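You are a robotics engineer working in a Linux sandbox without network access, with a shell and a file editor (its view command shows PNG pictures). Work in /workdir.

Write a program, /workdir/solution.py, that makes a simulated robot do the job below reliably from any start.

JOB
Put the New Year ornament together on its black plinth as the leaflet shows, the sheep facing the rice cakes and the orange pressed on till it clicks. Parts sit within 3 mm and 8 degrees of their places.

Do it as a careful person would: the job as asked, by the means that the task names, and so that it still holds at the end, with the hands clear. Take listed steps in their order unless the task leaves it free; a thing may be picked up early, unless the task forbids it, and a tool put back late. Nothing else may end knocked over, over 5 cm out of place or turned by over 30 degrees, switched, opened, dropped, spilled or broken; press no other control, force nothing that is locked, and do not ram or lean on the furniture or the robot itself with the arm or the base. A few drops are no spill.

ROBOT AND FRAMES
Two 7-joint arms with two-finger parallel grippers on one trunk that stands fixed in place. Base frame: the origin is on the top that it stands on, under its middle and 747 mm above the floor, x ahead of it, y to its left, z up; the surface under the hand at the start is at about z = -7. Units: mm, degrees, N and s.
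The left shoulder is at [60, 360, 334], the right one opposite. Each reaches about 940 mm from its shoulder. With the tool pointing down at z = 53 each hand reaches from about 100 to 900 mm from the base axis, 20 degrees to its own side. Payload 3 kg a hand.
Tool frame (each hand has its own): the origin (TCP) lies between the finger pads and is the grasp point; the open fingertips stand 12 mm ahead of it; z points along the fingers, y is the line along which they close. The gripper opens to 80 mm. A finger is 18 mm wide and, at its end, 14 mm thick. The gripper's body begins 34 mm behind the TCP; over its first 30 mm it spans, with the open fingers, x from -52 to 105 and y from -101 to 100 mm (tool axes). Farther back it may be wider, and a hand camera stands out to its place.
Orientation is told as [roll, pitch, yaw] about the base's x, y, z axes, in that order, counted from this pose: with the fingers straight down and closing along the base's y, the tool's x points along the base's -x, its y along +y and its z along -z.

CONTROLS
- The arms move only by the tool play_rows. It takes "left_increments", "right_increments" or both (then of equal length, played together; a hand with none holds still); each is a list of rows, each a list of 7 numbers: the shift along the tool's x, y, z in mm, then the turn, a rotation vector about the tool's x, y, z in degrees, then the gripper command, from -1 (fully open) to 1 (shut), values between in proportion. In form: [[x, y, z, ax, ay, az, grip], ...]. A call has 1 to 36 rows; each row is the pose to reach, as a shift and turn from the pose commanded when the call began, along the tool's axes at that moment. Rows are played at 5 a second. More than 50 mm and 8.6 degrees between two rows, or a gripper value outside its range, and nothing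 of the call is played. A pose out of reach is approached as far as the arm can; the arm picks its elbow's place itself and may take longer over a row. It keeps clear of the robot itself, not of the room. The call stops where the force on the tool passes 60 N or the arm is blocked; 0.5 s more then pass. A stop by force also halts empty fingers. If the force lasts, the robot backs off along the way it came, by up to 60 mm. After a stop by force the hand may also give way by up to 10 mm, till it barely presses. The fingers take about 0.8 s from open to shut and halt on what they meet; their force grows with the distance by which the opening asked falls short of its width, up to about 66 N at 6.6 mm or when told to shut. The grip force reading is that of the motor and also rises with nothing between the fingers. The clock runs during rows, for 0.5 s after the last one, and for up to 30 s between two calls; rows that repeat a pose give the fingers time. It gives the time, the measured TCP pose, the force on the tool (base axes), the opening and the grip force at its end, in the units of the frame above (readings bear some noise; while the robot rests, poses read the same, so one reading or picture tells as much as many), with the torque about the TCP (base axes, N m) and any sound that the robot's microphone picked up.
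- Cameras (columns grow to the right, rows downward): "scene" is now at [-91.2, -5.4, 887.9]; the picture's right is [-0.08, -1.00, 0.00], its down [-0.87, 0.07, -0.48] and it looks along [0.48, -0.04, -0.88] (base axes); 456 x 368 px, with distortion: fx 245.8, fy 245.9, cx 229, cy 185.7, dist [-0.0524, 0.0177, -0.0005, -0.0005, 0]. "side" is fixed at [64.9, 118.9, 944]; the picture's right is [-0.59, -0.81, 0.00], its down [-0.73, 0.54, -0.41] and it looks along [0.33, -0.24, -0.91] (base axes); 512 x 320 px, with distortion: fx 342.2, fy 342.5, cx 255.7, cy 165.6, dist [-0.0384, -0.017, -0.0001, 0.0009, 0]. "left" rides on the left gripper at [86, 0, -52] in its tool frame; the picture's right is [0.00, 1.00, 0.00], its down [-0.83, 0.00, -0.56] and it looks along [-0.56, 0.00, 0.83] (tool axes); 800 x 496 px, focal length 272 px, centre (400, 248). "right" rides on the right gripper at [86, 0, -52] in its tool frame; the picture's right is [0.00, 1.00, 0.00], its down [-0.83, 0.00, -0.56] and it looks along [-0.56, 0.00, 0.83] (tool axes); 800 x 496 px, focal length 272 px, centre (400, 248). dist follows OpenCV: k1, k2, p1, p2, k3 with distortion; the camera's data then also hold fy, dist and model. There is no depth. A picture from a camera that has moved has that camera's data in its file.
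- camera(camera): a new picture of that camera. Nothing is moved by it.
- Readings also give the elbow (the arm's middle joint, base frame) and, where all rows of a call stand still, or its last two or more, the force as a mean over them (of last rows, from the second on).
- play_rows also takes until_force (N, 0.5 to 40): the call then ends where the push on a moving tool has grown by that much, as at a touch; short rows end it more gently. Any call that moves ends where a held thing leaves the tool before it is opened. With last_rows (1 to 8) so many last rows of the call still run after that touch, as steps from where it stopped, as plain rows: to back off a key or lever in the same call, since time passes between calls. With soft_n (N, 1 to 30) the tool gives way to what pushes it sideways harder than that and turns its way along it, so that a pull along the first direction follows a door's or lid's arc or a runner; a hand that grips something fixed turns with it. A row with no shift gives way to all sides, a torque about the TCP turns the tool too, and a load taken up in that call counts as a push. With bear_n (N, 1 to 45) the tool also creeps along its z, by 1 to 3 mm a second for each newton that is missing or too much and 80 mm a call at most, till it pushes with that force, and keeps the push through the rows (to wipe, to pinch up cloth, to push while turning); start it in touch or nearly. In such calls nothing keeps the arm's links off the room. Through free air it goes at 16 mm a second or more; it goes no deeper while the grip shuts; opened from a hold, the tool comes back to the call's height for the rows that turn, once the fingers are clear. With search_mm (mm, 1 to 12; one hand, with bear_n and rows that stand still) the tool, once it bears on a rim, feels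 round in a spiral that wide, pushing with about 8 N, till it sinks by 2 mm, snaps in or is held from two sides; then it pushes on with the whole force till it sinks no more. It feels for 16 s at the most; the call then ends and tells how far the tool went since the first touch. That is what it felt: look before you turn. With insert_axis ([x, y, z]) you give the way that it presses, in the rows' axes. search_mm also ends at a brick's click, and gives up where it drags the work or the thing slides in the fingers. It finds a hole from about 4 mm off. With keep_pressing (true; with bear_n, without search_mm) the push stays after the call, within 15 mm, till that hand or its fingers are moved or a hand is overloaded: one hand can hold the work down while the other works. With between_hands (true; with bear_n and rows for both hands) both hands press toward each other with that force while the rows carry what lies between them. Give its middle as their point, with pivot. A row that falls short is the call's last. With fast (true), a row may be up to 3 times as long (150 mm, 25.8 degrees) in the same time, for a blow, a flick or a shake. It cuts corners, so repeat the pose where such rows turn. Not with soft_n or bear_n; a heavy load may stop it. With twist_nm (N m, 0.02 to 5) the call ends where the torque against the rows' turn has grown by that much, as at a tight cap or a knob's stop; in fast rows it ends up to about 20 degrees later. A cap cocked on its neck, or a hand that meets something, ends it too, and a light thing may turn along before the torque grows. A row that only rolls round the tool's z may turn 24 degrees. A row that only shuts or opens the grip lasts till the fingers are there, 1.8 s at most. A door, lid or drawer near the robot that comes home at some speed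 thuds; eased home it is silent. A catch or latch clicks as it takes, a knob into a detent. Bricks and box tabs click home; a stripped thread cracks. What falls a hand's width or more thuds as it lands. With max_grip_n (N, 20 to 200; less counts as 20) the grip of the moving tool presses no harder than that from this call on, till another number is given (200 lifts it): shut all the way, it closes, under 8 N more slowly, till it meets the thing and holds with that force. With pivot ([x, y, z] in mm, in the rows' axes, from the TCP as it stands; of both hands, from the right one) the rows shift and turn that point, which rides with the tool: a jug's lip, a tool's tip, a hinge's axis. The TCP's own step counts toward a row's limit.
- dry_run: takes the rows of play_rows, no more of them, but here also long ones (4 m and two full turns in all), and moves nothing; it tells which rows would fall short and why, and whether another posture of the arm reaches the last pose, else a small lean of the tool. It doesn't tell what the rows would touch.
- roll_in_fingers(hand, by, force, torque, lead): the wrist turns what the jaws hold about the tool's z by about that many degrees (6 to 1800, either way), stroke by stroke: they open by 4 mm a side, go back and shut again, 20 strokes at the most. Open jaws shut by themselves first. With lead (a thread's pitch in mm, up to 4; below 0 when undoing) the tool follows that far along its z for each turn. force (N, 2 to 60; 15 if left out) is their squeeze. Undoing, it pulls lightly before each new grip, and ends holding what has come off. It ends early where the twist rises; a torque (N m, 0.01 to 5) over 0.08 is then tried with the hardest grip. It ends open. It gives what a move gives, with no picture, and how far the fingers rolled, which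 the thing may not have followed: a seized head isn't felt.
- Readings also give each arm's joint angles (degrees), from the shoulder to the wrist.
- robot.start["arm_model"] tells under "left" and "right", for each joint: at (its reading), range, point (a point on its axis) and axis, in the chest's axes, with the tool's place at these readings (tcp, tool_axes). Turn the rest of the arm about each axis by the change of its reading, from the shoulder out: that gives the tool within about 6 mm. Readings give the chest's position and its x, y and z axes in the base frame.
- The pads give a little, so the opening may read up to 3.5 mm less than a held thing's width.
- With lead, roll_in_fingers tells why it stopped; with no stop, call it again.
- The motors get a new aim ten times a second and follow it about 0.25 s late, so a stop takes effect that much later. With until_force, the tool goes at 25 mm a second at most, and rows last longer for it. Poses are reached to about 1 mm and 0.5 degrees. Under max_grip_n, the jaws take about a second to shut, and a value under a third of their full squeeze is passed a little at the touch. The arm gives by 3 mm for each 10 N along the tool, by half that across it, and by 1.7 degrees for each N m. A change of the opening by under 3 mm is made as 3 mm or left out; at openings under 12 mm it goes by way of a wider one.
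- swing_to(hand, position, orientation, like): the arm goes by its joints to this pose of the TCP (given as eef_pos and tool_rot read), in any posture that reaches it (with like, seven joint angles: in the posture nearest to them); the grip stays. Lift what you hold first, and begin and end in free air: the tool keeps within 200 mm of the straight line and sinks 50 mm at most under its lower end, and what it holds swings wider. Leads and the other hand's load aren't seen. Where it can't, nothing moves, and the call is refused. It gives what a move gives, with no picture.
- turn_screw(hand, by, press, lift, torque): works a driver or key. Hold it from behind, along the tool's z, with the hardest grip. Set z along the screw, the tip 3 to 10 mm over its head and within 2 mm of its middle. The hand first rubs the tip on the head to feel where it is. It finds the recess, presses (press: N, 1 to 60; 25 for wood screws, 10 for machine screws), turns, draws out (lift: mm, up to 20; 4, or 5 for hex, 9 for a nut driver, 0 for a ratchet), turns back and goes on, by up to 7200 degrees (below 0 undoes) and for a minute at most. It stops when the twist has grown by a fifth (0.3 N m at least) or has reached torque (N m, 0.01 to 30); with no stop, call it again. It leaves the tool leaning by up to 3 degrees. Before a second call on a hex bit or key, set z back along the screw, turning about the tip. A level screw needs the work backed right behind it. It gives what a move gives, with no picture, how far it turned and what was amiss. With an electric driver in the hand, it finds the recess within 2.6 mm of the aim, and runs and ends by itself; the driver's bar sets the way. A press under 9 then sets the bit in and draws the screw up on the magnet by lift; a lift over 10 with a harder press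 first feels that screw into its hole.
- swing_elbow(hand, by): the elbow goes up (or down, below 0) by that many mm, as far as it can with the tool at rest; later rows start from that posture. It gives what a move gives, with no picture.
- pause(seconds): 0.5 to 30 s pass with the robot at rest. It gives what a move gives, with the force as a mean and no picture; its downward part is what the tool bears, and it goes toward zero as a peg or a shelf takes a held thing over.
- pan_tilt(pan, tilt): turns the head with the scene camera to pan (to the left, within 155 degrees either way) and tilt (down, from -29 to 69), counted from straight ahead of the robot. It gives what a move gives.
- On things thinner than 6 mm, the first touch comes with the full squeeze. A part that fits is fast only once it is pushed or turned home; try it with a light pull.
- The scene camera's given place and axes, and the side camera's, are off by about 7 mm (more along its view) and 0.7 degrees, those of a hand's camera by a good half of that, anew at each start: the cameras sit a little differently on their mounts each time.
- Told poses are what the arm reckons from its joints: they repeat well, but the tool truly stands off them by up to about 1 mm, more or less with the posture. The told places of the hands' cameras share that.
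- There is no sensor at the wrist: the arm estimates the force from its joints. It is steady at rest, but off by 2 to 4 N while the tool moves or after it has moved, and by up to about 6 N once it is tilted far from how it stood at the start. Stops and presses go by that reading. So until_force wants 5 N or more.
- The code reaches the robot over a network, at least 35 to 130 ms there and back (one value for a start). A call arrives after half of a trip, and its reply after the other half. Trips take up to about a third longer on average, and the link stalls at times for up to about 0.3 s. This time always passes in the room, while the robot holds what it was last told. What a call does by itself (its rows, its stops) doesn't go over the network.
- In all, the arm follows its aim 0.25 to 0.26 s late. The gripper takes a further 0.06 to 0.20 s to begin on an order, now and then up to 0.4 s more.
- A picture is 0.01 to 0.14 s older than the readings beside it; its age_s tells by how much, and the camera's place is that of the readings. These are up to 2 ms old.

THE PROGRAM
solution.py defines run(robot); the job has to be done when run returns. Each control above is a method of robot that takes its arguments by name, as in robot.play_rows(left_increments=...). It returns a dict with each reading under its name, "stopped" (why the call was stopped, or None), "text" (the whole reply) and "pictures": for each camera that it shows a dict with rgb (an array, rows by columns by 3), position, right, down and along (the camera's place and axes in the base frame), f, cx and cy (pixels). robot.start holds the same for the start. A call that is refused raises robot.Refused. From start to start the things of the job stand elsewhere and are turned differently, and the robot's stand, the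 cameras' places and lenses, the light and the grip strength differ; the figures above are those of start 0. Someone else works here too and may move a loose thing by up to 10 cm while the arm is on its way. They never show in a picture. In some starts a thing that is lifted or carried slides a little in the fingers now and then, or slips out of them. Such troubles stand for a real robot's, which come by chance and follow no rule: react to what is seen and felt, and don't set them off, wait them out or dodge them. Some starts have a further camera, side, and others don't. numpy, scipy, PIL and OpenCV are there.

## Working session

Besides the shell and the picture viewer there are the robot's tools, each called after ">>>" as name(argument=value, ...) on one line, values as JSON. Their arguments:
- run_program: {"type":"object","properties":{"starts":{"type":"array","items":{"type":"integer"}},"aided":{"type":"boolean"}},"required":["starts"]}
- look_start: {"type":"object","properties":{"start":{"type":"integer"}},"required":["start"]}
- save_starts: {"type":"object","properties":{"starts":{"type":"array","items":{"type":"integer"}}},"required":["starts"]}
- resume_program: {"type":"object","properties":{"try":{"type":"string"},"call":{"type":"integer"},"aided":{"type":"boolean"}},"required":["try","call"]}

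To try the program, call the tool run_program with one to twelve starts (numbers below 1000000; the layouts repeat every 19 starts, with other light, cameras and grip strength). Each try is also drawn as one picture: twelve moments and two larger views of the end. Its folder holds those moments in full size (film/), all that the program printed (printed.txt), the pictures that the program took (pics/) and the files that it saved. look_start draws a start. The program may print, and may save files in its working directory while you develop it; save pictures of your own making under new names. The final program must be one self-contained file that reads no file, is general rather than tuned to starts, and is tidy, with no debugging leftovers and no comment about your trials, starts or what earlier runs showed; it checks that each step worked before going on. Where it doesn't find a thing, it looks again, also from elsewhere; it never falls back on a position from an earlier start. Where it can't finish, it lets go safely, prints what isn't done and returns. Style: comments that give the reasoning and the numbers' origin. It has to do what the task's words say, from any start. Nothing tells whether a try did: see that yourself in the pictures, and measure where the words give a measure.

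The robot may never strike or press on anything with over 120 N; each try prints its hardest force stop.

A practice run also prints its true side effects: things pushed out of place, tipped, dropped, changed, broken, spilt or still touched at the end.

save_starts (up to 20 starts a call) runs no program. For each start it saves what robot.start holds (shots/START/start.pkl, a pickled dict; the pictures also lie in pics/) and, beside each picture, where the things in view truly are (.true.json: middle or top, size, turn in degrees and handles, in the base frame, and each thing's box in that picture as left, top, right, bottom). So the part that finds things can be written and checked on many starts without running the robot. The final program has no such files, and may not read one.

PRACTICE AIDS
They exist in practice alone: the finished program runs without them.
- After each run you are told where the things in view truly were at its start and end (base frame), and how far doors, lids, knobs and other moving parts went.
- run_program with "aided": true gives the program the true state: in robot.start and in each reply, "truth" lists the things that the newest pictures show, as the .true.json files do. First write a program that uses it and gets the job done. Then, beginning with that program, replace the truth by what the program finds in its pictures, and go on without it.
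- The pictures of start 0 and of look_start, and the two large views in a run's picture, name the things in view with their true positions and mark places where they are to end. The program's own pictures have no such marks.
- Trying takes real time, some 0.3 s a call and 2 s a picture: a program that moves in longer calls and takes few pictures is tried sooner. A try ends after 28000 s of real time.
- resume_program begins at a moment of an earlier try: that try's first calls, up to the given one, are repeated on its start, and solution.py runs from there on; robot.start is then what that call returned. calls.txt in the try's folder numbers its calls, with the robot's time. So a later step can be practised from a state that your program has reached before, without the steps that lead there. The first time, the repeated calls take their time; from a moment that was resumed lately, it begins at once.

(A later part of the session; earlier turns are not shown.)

```bash
cd /workdir && sed -n 80,560p solution.py
```

```text
def box(x, y, z):
    """Corners of a box; each side is a (from, to) pair, or one number for that much either way."""
    return np.array(list(itertools.product(*[(-a, a) if np.isscalar(a) else a for a in (x, y, z)])), float)


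def lathe(profile, at=(0, 0), sides=24):
    """Points of the solid that a list of (radius, height) sweeps round an upright axis."""
    a = np.arange(sides) * 2 * np.pi / sides
    return np.vstack([np.c_[at[0] + r * np.cos(a), at[1] + r * np.sin(a), np.full(sides, z)] for r, z in profile])


def lump(centre, radii, power):
    """Points of a rounded box: a ball at power 1, boxier towards 0."""
    ball = lathe([(np.cos(a), np.sin(a)) for a in np.radians([-75, -45, -15, 15, 45, 75])], sides=12)
    ball = carry(spin(15), ball)
    return centre + radii * np.sign(ball) * np.abs(ball) ** power


def walls(at, inner, thick, z):
    """The four walls round a rectangular opening with these half sizes."""
    (a, b), shift = inner, (*at, 0)
    return [p + shift for s in (-1, 1) for p in (box(a + thick, (s * b, s * (b + thick)), z),
                                                 box((s * a, s * (a + thick)), b, z))]


def ring(at, inner, outer, z, sides=24):
    points = lathe([(r, h) for r in (inner, outer) for h in z], at, sides).reshape(4, sides, 3)
    return [points[:, [k - 1, k]].reshape(-1, 3) for k in range(sides)]


# The range of each paint in three measures that light and camera change little: the logarithms of
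# red / green, of green / blue, and of the brightness against the picture's white.
PAINTS = {'any': ((-9, 0.15, 9), (-9, 0.25, 9), (-9, -0.5, 9)),  # least, typical, most; typical is a table top
          'red': ((0.55, 1.0, 9), (-9, 0.15, 0.55), (-9, -0.7, 9)),
          'orange': ((0.33, 0.5, 0.85), (0.48, 0.9, 9), (-1.0, -0.2, 9)),
          'gold': ((0.03, 0.2, 0.33), (0.45, 0.7, 9), (-0.9, -0.25, 9)),
          'green': ((-9, -0.2, -0.09), (0.3, 0.7, 9), (-9, -0.7, 9)),
          'pine': ((-9, -0.15, -0.05), (0.1, 0.35, 9), (-9, -0.95, -0.3)),
          'cream': ((-0.12, 0.02, 0.15), (0.12, 0.25, 0.45), (-0.25, 0.15, 9)),
          'white': ((-0.15, 0, 0.1), (-0.15, 0.04, 0.17), (-0.05, 0.15, 9)),
          'paper': ((-0.15, 0, 0.1), (-0.15, 0.04, 0.14), (-0.6, 0, 9)),
          'black': ((-0.05, 0.1, 0.22), (-0.1, 0.08, 0.3), (-9, -1.15, -0.75)),
          'gloss': ((-0.15, 0.1, 0.22), (-0.15, 0.15, 0.3), (-9, -0.5, 9)),  # black lacquer that may mirror a lamp
          'dark': ((-9, 0.1, 9), (-9, 0.2, 9), (-9, -1.2, -0.6)),
          'hole': ((0.2, 0.7, 9), (-9, 0.4, 9), (-9, -1.4, -0.7)),
          'wood': ((0.04, 0.15, 0.3), (0.13, 0.3, 0.65), (-1.2, -0.3, 0.35)),
          'grey': ((0, 0.08, 0.16), (0.08, 0.18, 0.32), (-1.1, -0.4, 0.1))}


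class Shape:
    """A solid made of painted convex pieces; it serves both for seeing and for keeping clear."""

    def __init__(self, pieces, scale=1.0):
        self.paints = np.array([list(PAINTS).index(paint) for paint, _ in pieces])
        self.pieces = [np.asarray(points, float) * scale for _, points in pieces]
        planes, edges, triangles = [], [], []
        for k, points in enumerate(self.pieces):
            hull = ConvexHull(points)
            faces = hull.equations
            planes.append(faces[np.unique(faces.round(4), axis=0, return_index=True)[1]])
            triangles.append(points[hull.simplices])
            for corner in range(3):
                other = hull.neighbors[:, corner]
                real = (other > np.arange(len(faces))) & ((faces[:, :3] * faces[other, :3]).sum(1) < 1 - 1e-6)
                ends = points[np.delete(hull.simplices[real], corner, 1)].reshape(-1, 6)
                edges.append(np.c_[ends, faces[real], faces[other[real]], np.full(len(ends), k)])
        self.first = np.cumsum([0] + [len(p) for p in planes[:-1]])
        self.planes = np.vstack(planes).astype(np.float32)
        self.edges = np.vstack(edges)  # two ends, the two planes that meet there, the piece
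        self.triangles = np.vstack(triangles)
        self.corners = np.unique(self.triangles.reshape(-1, 3), axis=0)
        self.middle = (self.corners.min(0) + self.corners.max(0)) / 2
        self.radius = norm(self.corners - self.middle, axis=1).max()

    def distance(self, points):
        """Signed distance of points from the solid (a little too small off its corners)."""
        heights = self.planes[:, :3] @ points.T.astype(np.float32) + self.planes[:, 3:]
        return np.min([piece.max(0) for piece in np.split(heights, self.first[1:])], 0)

    def cast(self, origin, rays):
        """For each ray, how many of its lengths away it meets the solid (or inf), the piece and the face."""
        slope = rays.astype(np.float32) @ self.planes[:, :3].T
        slope[slope == 0] = 1e-9
        reach = -(self.planes[:, :3] @ origin.astype(np.float32) + self.planes[:, 3]) / slope
        inward = np.where(slope < 0, reach, 0)
        enter = np.maximum.reduceat(inward, self.first, axis=1)
        leave = np.minimum.reduceat(np.where(slope > 0, reach, np.inf), self.first, axis=1)
        enter[(enter >= leave) | (enter <= 0)] = np.inf
        nearest = enter.min(1)
        return nearest, enter.argmin(1), (inward == nearest[:, None]).argmax(1)

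    def cloud(self):
        """Points all over the surface, the closer together the smaller the thing. On a large thing they would miss
        thin rims, so there are more along its edges."""
        def thinned(points, cell):
            points = np.vstack(points)
            return points[np.unique(np.round(points / cell), axis=0, return_index=True)[1]]

        faces, spacing = [], np.clip(self.radius / 30, 1.2, 12)
        for a, b, c in self.triangles:
            n = int(max(norm(a - b), norm(b - c), norm(c - a)) / spacing * 1.5) + 1
            i, j = np.triu_indices(n + 1)
            faces.append(a + np.outer(i / n, b - a) + np.outer(1 - j / n, c - a))
        if spacing < 3:
            return thinned(faces, spacing)
        edges = [np.linspace(a, b, int(norm(a - b) / spacing) + 2) for a, b in self.edges[:, :6].reshape(-1, 2, 3)]
        return np.vstack([thinned(faces, spacing), thinned(edges, spacing / 2)])


# ---------------------------------------------------------------- the kit
# Sizes are those of the kit at full size, measured in pictures from many sides; all its parts share one
# scale, which is measured at each start. A model stands on z = 0 with its front to -y, as in the leaflet.

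def cane(x, y, height):
    """A bamboo cane and its slanted cut, which faces the front."""
    stem, cut = lathe([(5.2, 30), (5.2, height)], (x, y), 12), lathe([(4.2, height - 1), (4.2, height + 0.1)], (x, y), 12)
    for points in stem[12:], cut:
        points[:, 2] += 1.28 * (points[:, 1] - y)
    return [('green', stem), ('cream', cut)]


def cake(radius, height):
    profile = [(radius - 4, 0), (radius, 5), (radius, height - 8), (radius - 3.5, height - 2.6), (radius * 0.44, height)]
    return [('white', lathe(profile, sides=32)), ('dark', lathe([(4.2, -0.05), (4.2, height + 0.05)], sides=16))]


def board(half, height):
    """A board 6 mm thick, chamfered at its foot."""
    return np.vstack([box(half, 3.06, (1.8, height)), box(half - 1.8, 1.2, (0, 1.8))])


def disc(profile, at):
    """A lathed piece whose axis runs from front to back."""
    return lathe(profile, sides=16)[:, [0, 2, 1]] + at


def painted(paint, pieces):
    return [(paint, piece) for piece in pieces]


USUAL_SCALE, USUAL_TABLE = 0.965, -5.0  # the middles of the ranges of that scale and of the table's height
SLAB, STAND, PEG = 20, 52, 104  # heights of the plinth's top, of its offering stand and of the peg
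FLOOR = 6  # and of a tray's floor
MODELS = {
    'plinth': [('black', box(108.7, 64, (0, SLAB))),
               *painted('red', walls((0, 54), (50.3, 3.3), 4.15, (SLAB, 31.8))),
               *painted('red', ring((-83, 26), 16.25, 19.75, (SLAB, 29)) + ring((83, 26), 16.25, 19.75, (SLAB, 29))),
               *painted('red', walls((-78, -40), (14.2, 3.3), 4.15, (SLAB, 31.8))),
               *painted('red', walls((78, -40), (16.3, 11.3), 3.15, (SLAB, 26.8))),
               *[(paint, box(half, (-12 - half, -12 + half), z)) for paint, half, z in (
                   ('wood', 24, (SLAB, 48.4)), ('wood', 39.2, (48.4, STAND - 0.1)), ('red', 35.85, (50, STAND)),
                   ('white', 31.1, (50, STAND + 0.1)))],
               ('wood', lathe([(3.95, STAND), (3.95, PEG - 1.5), (2.9, PEG)], (0, -12), 16))],
    'screen': [('black', board(50, 114.5)), ('gloss', box(50, 3.06, (114.5, 114.6))), ('gold', box(47.2, 3.11, (3, 112))),
               ('red', disc([(16.2, -3.16), (16.2, 3.16)], (0, 0, 90.5)))],
    'bamboo': [('wood', lathe([(16, 0), (16, 34)])), ('pine', lathe([(15.2, 34), (15.6, 36), (9, 41)])),
               *[('dark', lathe([(16.2, z - 0.6), (16.2, z + 0.6)])) for z in (14.5, 26.5)],
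               *cane(0, 6, 73.8), *cane(-5.2, -3, 59.9), *cane(5.2, -3, 59.9)],
    'large cake': cake(28, 23),
    'small cake': cake(22, 19),
    'orange': [('orange', lathe([(10, 0), (15, 6), (15, 16.2), (7.7, 24)])),
               ('pine', lathe([(3, 23), (3, 24.5)], sides=12)), ('hole', lathe([(4.1, -0.05), (4.1, 1)], sides=12))],
    'sign': [('wood', board(14, 63.6))],
    'sheep': [('black', box(15.7, 10.7, (0, 8))), ('white', lump((1.2, 0, 20.7), (16.7, 11.3, 11.1), 0.49)),
              ('wood', lump((-16.4, 0, 31.8), (8.2, 7.2, 7.9), 0.6)), ('red', lump((1.3, 0, 25.1), (3.7, 10.6, 6.9), 0.13)),
              *[('gold', disc([(4.2, -1.5), (5.2, 0), (4.2, 1.5)], (-12, y, 35.2))) for y in (-8.5, 8.5)]],
    'tray': painted('grey', [box(86, 96, (0, FLOOR)), *walls((0, 0), (86, 96), 4, (0, 11))]),
    # The leaflet is an A3 sheet on an easel, of the same size with any kit.
    'leaflet': [('paper', np.array([[x, y, z] for x in (-210, 210) for y, z in ((-96, 5), (-94, 5), (52, 263), (54, 263))]))],
    'easel': [('paper', np.array([[x, y, z] for x in (-210, 210) for y, z in ((-98, 0), (-98, 7), (50, 266), (56, 266), (96, 0))]))]}
RACKS = {'screen': (20, 65, FLOOR), 'sign': (40, 50, FLOOR)}  # where on their trays these two stand
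RACK_DEPTH = 18
for part, half in ('screen', 51), ('sign', 15):
    MODELS[part + ' tray'] = MODELS['tray'] + painted('grey', walls(RACKS[part][:2], (half, 3.8), 4.3, (FLOOR, FLOOR + RACK_DEPTH)))

# The ways that a loose part can lie, as rotation vectors; the first is upright.
ON_SIDE = [(0, 90, 0), (0, -90, 0), (90, 0, 0), (-90, 0, 0)]
RESTS = {'screen': [(0, 0, 0), (90, 0, 0)],
         'sign': [(tilt, 0, 0) for tilt in (0, 90, 79, 101)],  # the last two with one end on a tray's rim
         'large cake': [(0, tilt, 0) for tilt in (0, 90, 180)], 'small cake': [(0, tilt, 0) for tilt in (0, 90, 180)],
         'orange': [(0, tilt, 0) for tilt in (0, 50, 90, 137, 180)],  # the flats of its profile
         'bamboo': [(0, 0, 0), *ON_SIDE],
         'sheep': [(0, 0, 0), *ON_SIDE, (0, 165, 0)]}
ROUND = ('large cake', 'small cake', 'orange')
# Poses that a part may be mistaken for: a bamboo's three canes look much alike, and so do a round part's two ends.
TWINS = {'bamboo': [spin(a) for a in range(30, 360, 30)],
         **{name: [frame((0, 0, 2 * waist), (180, 0, 0))] for name, waist in zip(ROUND, (11, 9, 11.6))}}

# The leaflet's steps: the part, its seat on the plinth, and how far over the seat its socket or the peg begins.
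Step = collections.namedtuple('Step', 'name seat depth')
STEPS = [Step('screen', (0, 54, SLAB), 12), Step('bamboo', (-83, 26, SLAB), 9), Step('bamboo', (83, 26, SLAB), 9),
         Step('large cake', (0, -12, STAND), PEG - STAND), Step('small cake', (0, -12, 75), PEG - 75),
         Step('orange', (0, -12, 94), PEG - 94), Step('sign', (-78, -40, SLAB), 12), Step('sheep', (78, -40, SLAB), 7)]

# Where a part may be pinched: a point between the pads, the yaws of the hand (0 closes from front to back),
# a cost for a hold that is less sure, and maybe a turn of the hand to close from top to bottom. The pads always
# meet a part squarely, or they would squeeze it out.
PINCHES = {'screen': [((0, 0, 88), (0, 180), 0), ((0, 0, 98), (0, 180), 0.6)],
           'sign': [((0, 0, 53), (0, 180), 0), ((0, 0, 53), (90, 270), 0.5)],
           # Its three canes lie still between the pads only with two against one; else they may roll.
           'bamboo': [((0, 0, 52), (60, 120, 240, 300), 0), ((0, 0, 52), (0, 180), 1), ((0, 0, 52), range(30, 360, 60), 1.3),
                      ((0, 0, 24), range(0, 360, 15), 0.1)],
           'large cake': [((0, 0, 11), [0], 0)], 'small cake': [((0, 0, 9), [0], 0)], 'orange': [((0, 0, 12), [0], 0)],
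           'sheep': [((2, 0, 23), (0, 180), 0), ((0, 0, 27), (90, 270), 0.5),
                     *[((4.5, 0, 16), (0, 180), 1, (turn, 0, 0)) for turn in (-90, 90)]]}


# ---------------------------------------------------------------- the arms

SIDE = {'left': 1, 'right': -1}
OPEN = 80.0
SPARE, RELEASE = 12.0, 10.0  # the jaws are this much wider than a part as they come, and as they go
ROW_MM, ROW_DEGREES = 40.0, 8.0  # a little under the limits of play_rows

# The hand in the tool frame, from the robot's description and from pictures taken by the other hand.
HAND = Shape([
    ('white', np.vstack([box(19, 100, (-34, -35)), box(23, 104, (-45, -46)), box(32, 104, (-95, -128))])),
    ('black', box((-53, -25), 17, (-84, -43))),  # the small box opposite the camera
    ('black', np.array([[x, y, z] for x, z in ((73, -62), (96, -46), (116, -70), (95, -88), (30, -102), (30, -86))
                        for y in (-15, 15)])),  # the camera on its stalk
    ('white', lathe([(46, -105), (46, -200)], sides=12)),  # the last link
    ('white', box(28, (0, 92), (-160, -112)))])  # and the buttons on it
CAMERA, SIGHT = np.array([86., 0, -52]), np.array([-0.56, 0, 0.83])  # where its camera sits and looks
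# One finger, with its pad's face at y = 0.
FINGER = Shape([('black', box(9, (0, 14), (-7, 12))),
                ('white', np.vstack([box(9.5, (5, 14.5), (-6, -7)), box(11, (4, 26.5), (-22, -35))]))])
# The arms' bases with their plates, and the head's pole, as seen in the pictures.
TRUNK = Shape([('white', lathe([(92, 0), (75, 420)], (60, y), 12)) for y in (360, -360)]
              + [('dark', box((-60, 162), (y - 97, y + 97), (-5, 8))) for y in (360, -360)]
              + [('dark', lathe([(60, 0), (40, 600)], (-20, 0), 12))])

# An arm that waits is turned out and back, so that neither its shoulder nor its elbow juts towards the work.
# These are its joints then, and the left arm's shoulder and upper arm as far as the robot's guard keeps off them.
PARKED = np.array([-130., -10, 0, 125, 0, 65, -45])
WAITING = Shape([('white', carry(frame((60, 360, 334), (0, 0, 130)), disc([(45, -155), (78, -110), (78, 110), (45, 155)], 0))),
                 ('white', np.vstack([lathe([(78, 334)], (60, 360), 12), lathe([(120, 620), (95, 730)], (70, 350), 12)]))])


def finger_frames(gap):
    return [frame((0, gap / 2, 0)), frame((0, -gap / 2, 0), (0, 0, 180))]


def fingertips(pose, gap):
    """The height of the fingers' lowest corner."""
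    return min(carry(pose @ finger, FINGER.corners)[:, 2].min() for finger in finger_frames(gap))


def tool_pose(position, yaw=0.0, lean=(0, 0, 0)):
    """The tool pointing down, turned by yaw and then leant by a level rotation vector."""
    return frame(position, lean) @ spin(yaw) @ DOWN


def unfold(pose):
    """The inverse of tool_pose, as one vector: position, yaw, lean."""
    lean = turn_between(-UP, pose[:3, 2])
    return np.r_[pose[:3, 3], heading(frame(turn=-lean) @ pose @ DOWN), lean]


def line(start, goal, extra_turn=0, step=ROW_MM, bow=0.0):
    """Poses from start to goal, a row apart. Lean and yaw change apart, so the hand never leans more
    than at one of the ends; extra_turn (+-360) takes the yaw the long way round, and bow bends the
    middle of the way forward."""
    a = unfold(start)
    change = unfold(goal) - a
    change[3] = wrap(change[3]) + extra_turn
    rows = int(max((norm(change[:3]) + 3 * bow) / step, (abs(change[3]) + norm(change[4:])) / ROW_DEGREES)) + 1
    shares = np.arange(1, rows + 1) / rows
    steps = a + np.outer(shares, change)
    steps[:, 0] += bow * np.sin(np.pi * shares)
    poses = np.tile(np.eye(4), (rows, 1, 1))
    turns = Rotation.from_rotvec(steps[:, 4:], degrees=True) * Rotation.from_euler('z', steps[:, 3], degrees=True)
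    poses[:, :3, :3], poses[:, :3, 3] = turns.as_matrix() @ DOWN[:3, :3], steps[:, :3]
    return list(poses)


class Kinematics:
    """One arm's joints, from robot.start['arm_model']."""

    def __init__(self, start, side):
        model, chest = start['arm_model'][side], np.eye(4)
        chest[:3, :3], chest[:3, 3] = np.transpose(start['chest axes']), start['chest position']
        self.rest, self.limits = np.array(model['at']), np.array(model['range']).T
        self.points = carry(chest, model['point'])
        self.axes = np.array(model['axis']) @ chest[:3, :3].T
        self.axes /= norm(self.axes, axis=1)[:, None]
        self.cross = np.cross(np.eye(3), self.axes[:, None])
        tool = frame(model['tcp'])
        tool[:3, :3] = Rotation.from_matrix(np.transpose(model['tool_axes'])).as_matrix()
        self.tool = chest @ tool

    def forward(self, joints):
        """The tool's pose, and a point on each joint's axis and its direction."""
        a = np.radians(joints - self.rest)[:, None, None]
        moves = np.tile(np.eye(4), (7, 1, 1))
        moves[:, :3, :3] += np.sin(a) * self.cross + (1 - np.cos(a)) * self.cross @ self.cross
        moves[:, :3, 3] = self.points - np.einsum('kij,kj->ki', moves[:, :3, :3], self.points)
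        for k in range(1, 7):
            moves[k] = moves[k - 1] @ moves[k]
        points = np.einsum('kij,kj->ki', moves[:, :3, :3], self.points) + moves[:, :3, 3]
        return moves[6] @ self.tool, points, np.einsum('kij,kj->ki', moves[:, :3, :3], self.axes)

    def follow(self, joints, poses, margin):
        """The joint angles along a path, or None where they near a limit or the wrist would flip.
        Like the robot's own controller it takes the smallest joint step each time."""
        track, joints = [], np.array(joints, float)
        low = np.minimum(self.limits[0] + margin, joints - 0.5)
        high = np.maximum(self.limits[1] - margin, joints + 0.5)
        for goal in poses:
            before = joints.copy()
            for _ in range(3):
                pose, points, axes = self.forward(joints)
                miss = goal[:3, :3] @ pose[:3, :3].T
                error = np.r_[(goal[:3, 3] - pose[:3, 3]) / 1000, (miss - miss.T)[[2, 0, 1], [1, 2, 0]] / 2]
                if norm(error) < 1e-3:
                    break
                jacobian = np.vstack([np.cross(axes, pose[:3, 3] - points).T / 1000, axes.T])
                joints = joints + np.degrees(jacobian.T @ np.linalg.solve(jacobian @ jacobian.T + 1e-6 * np.eye(6), error))
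            if np.abs(joints - before).max() > 28 - margin or (joints < low).any() or (joints > high).any():
                return None
            track.append(joints)
        return track

    def balls(self, joints):
        """Centres and radii of balls that cover the links from the elbow to the wrist."""
        tool, points, axes = self.forward(joints)
        elbow, wrist, across = points[3], points[5], axes[5]
        along = axes[4] * np.sign(axes[4] @ (wrist - elbow))
        motor = points[6] - 115 * tool[:3, 2]
        centres = [elbow, wrist - 300 * along, wrist - 210 * along, wrist, motor]
        centres += [wrist - back * along + side * across for back in (0, 70, 140) for side in (-78, 78)]
        return np.array(centres), np.array([115, 70, 70, 62, 62, 55, 55, 42, 42, 42, 42])


class Room:
    """What the arm has to keep clear of: the table's plane and points on everything else."""

    def __init__(self, table, clouds):
        self.table, self.things = table, cKDTree(np.vstack([np.zeros((0, 3)), *clouds]))
        self.points = np.asfortranarray(np.vstack([TRUNK.cloud, *clouds]), np.float32)

    def near(self, pose, middle, half):
        """The points in a box that rides with a pose, in that pose's frame."""
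        back = inv(pose @ frame(middle)).astype(np.float32)
        local = back[:3, :3] @ self.points.T + back[:3, 3:]
        return local[:, (np.abs(local) < np.float32(half)[:, None]).all(0)].T + middle

    def hand_clearance(self, pose, gap, floor=-np.inf):
        """Distances of the hand's body and of its fingers from the room; for the fingers, from what is over that floor."""
        near = self.near(pose, (30, 0, -95), (115, 135, 135))
        body = HAND.distance(near[near[:, 2] < -8]).min(initial=carry(pose, HAND.corners)[:, 2].min() - self.table)
        x, y, z = near.T
        near = near[(np.abs(x) < 35) & (np.abs(y) < gap / 2 + 50) & (z > -55) & (near @ pose[2, :3] + pose[2, 3] > floor + 2)]
        fingers = min(FINGER.distance(near * (1, side, 1) - (0, gap / 2, 0)).min(initial=np.inf) for side in (1, -1))
        return body, min(fingers, fingertips(pose, gap) - self.table) if floor < self.table - 9 else fingers

    def part_clearance(self, pose, shape):
        near = self.near(pose, shape.middle, np.ptp(shape.corners, axis=0) / 2 + 25)
        return shape.distance(near).min(initial=carry(pose, shape.corners)[:, 2].min() - self.table)

    def arm_clearance(self, arm, joints, tool):
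        """Distance of an arm's links from the room, and of its hand too from the other arm.
        The balls are roomy and the robot guards itself, so they may reach 30 mm into the robot."""
        centres, radii = arm.model.balls(joints)
        things = np.minimum(self.things.query(centres, distance_upper_bound=200)[0], centres[:, 2] - self.table)
        mirror = (1, -SIDE[arm.side], 1)
        robot = np.minimum(TRUNK.distance(centres), WAITING.distance(centres * mirror)) + 30
        return min((np.minimum(things, robot) - radii).min(), WAITING.distance(carry(tool, HAND.cloud[::23]) * mirror).min())


class Trouble(Exception):
    """A step didn't go as meant; it is tried again from how things are then."""


class Slip(Trouble):
    """A part has left the fingers."""


class Arm:
    """One arm and its hand: where they are, and the calls that move them."""

    def __init__(self, robot, side):
        self.robot, self.side, self.model = robot, side, Kinematics(robot.start, side)
        self.shoulder = self.model.points[1]
        self.opening = OPEN
        self.held = None  # a Thing, with its pose in the tool's frame as last seen
        self.holds = []  # and that pose as the fingers took it, and as it lay after each slide
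        self.width = 0.0  # the gap at which they took it
        self.clicked = False
        self.mount_error = np.eye(4)  # how its camera truly sits, counted from its told pose
        self.note(robot.start)

    def note(self, reply):
        self.reply = reply
        self.pose = frame(reply[self.side + '_eef_pos'])
        self.pose[:3, :3] = Rotation.from_euler('xyz', reply[self.side + '_tool_rot'], degrees=True).as_matrix()
        self.pose = self.pose @ DOWN
        self.joints = np.array(reply[self.side + '_joint angles'])
        self.gap = reply[self.side + '_finger_gap']
        self.clicked |= bool(re.search('heard:.*(snap|click)', reply.get('text') or ''))
        if self.held and (self.gap < (10 if self.held.name in ROUND else 2.5) or 'left the tool' in (reply['stopped'] or '')):
            name, self.held = self.held.name, None
            self.grip(self.width + RELEASE)  # or they may shut on the 8 mm peg, and lift the plinth by it
            raise Slip(f'the {name} slipped out of the fingers')

    def holds_by_end(self):
        """Whether the jaws have closed further on the part, which then has slid to a thinner piece of it."""
        return self.gap < self.width - 3

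    def rows(self, poses):
        """Rows count from the measured pose, so that each call makes up for what the last fell short.
        Their rotation vectors keep growing past half a turn, so that the way round stays the same."""
        rows, turn = [], np.zeros(3)
        for step in inv(self.pose) @ np.array(poses):
            short = turn_of(step)
            turn = min((short, short - 360 * short / max(norm(short), 1e-9)), key=lambda option: norm(option - turn))
            rows.append([*step[:3, 3].tolist(), *turn.tolist(), 1 - 2 * self.opening / OPEN])
        return {self.side + '_increments': rows}

    def gets_along(self, legs):
        """The robot's own word on whether the arm can follow a path without meeting itself."""
        stride = sum(map(len, legs)) // (36 - len(legs)) + 1
        poses = [pose for leg in legs for pose in leg[::-stride][::-1]]
        return not poses or 'would fall short' not in self.robot.dry_run(**self.rows(poses))['text']

    def play(self, poses, **options):
        """One call; returns why it stopped early, or None."""
        self.note(self.robot.play_rows(**self.rows(poses), **options))
        return self.reply['stopped']

    def travel(self, *legs):
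        """Go through free air, halting after each leg so that no corner is cut."""
        for leg in legs:
            for k in range(0, len(leg), 20):  # 20 rows turn by less than half a turn
                end, stopped = leg[k:k + 20][-1], self.play(leg[k:k + 20])
                if not stopped and 3 < apart(self.pose, end)[0] < 20:  # the arm springs back after a push
                    stopped = self.play(line(self.pose, end))
                way, turn = apart(self.pose, end)
                if stopped or way > 8 or turn > 4:
                    raise Trouble(f'the {self.side} arm did not get through ({stopped or "out of reach"})')

    def move(self, goal, step=ROW_MM):
        self.travel(line(self.pose, goal, step=step))

    def place(self, goal):
        """A move ends up to 1 mm off, and the sockets have half that for play; so make up for it, unless something is met."""
        for _ in range(3):
            if self.feel(goal, 10, 5) < 0.3 or self.reply['stopped']:
                break

    def feel(self, goal, force=8.0, step=2.0):
        """Go straight to the goal, or till the hand meets something; returns how far it fell short.
        A stop comes 0.25 s late, which at 2 mm a row adds some 8 N."""
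        self.play(line(self.pose, goal, step=max(step, apart(self.pose, goal)[0] / 35))[:36], until_force=force)
        return apart(self.pose, goal)[0]

    def bear(self, poses, force, **options):
        """Go through these poses, bearing straight down with that force."""
        self.play(poses, bear_n=force, insert_axis=(-self.pose[2, :3]).tolist(), **options)

    def grip(self, opening):
        self.opening = min(opening, OPEN)
        self.play([self.pose] * 2)

    def pinch(self):
        """Shut the jaws, softly till they meet the part; at full speed they would knock it against what it stands on."""
        self.opening = 0
        for force in 20, 200:  # the least that can be asked, and no limit
            self.play([self.pose] * 2, max_grip_n=force)

    def look(self):
        return View(self.robot.camera(camera=self.side)['pictures'][self.side], self)

    def posture(self, bearing, yaw=0.0, elbow=0.0):
        """Joints that hold the hand about 400 mm up, well over the leaflet, pointing down with this yaw
        and at this bearing from the shoulder."""
        mirror = -SIDE[self.side]
        return np.array([mirror * (bearing - elbow * 0.8), -30, mirror * elbow, 137, 0, 73, mirror * (bearing - yaw)], float)
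```

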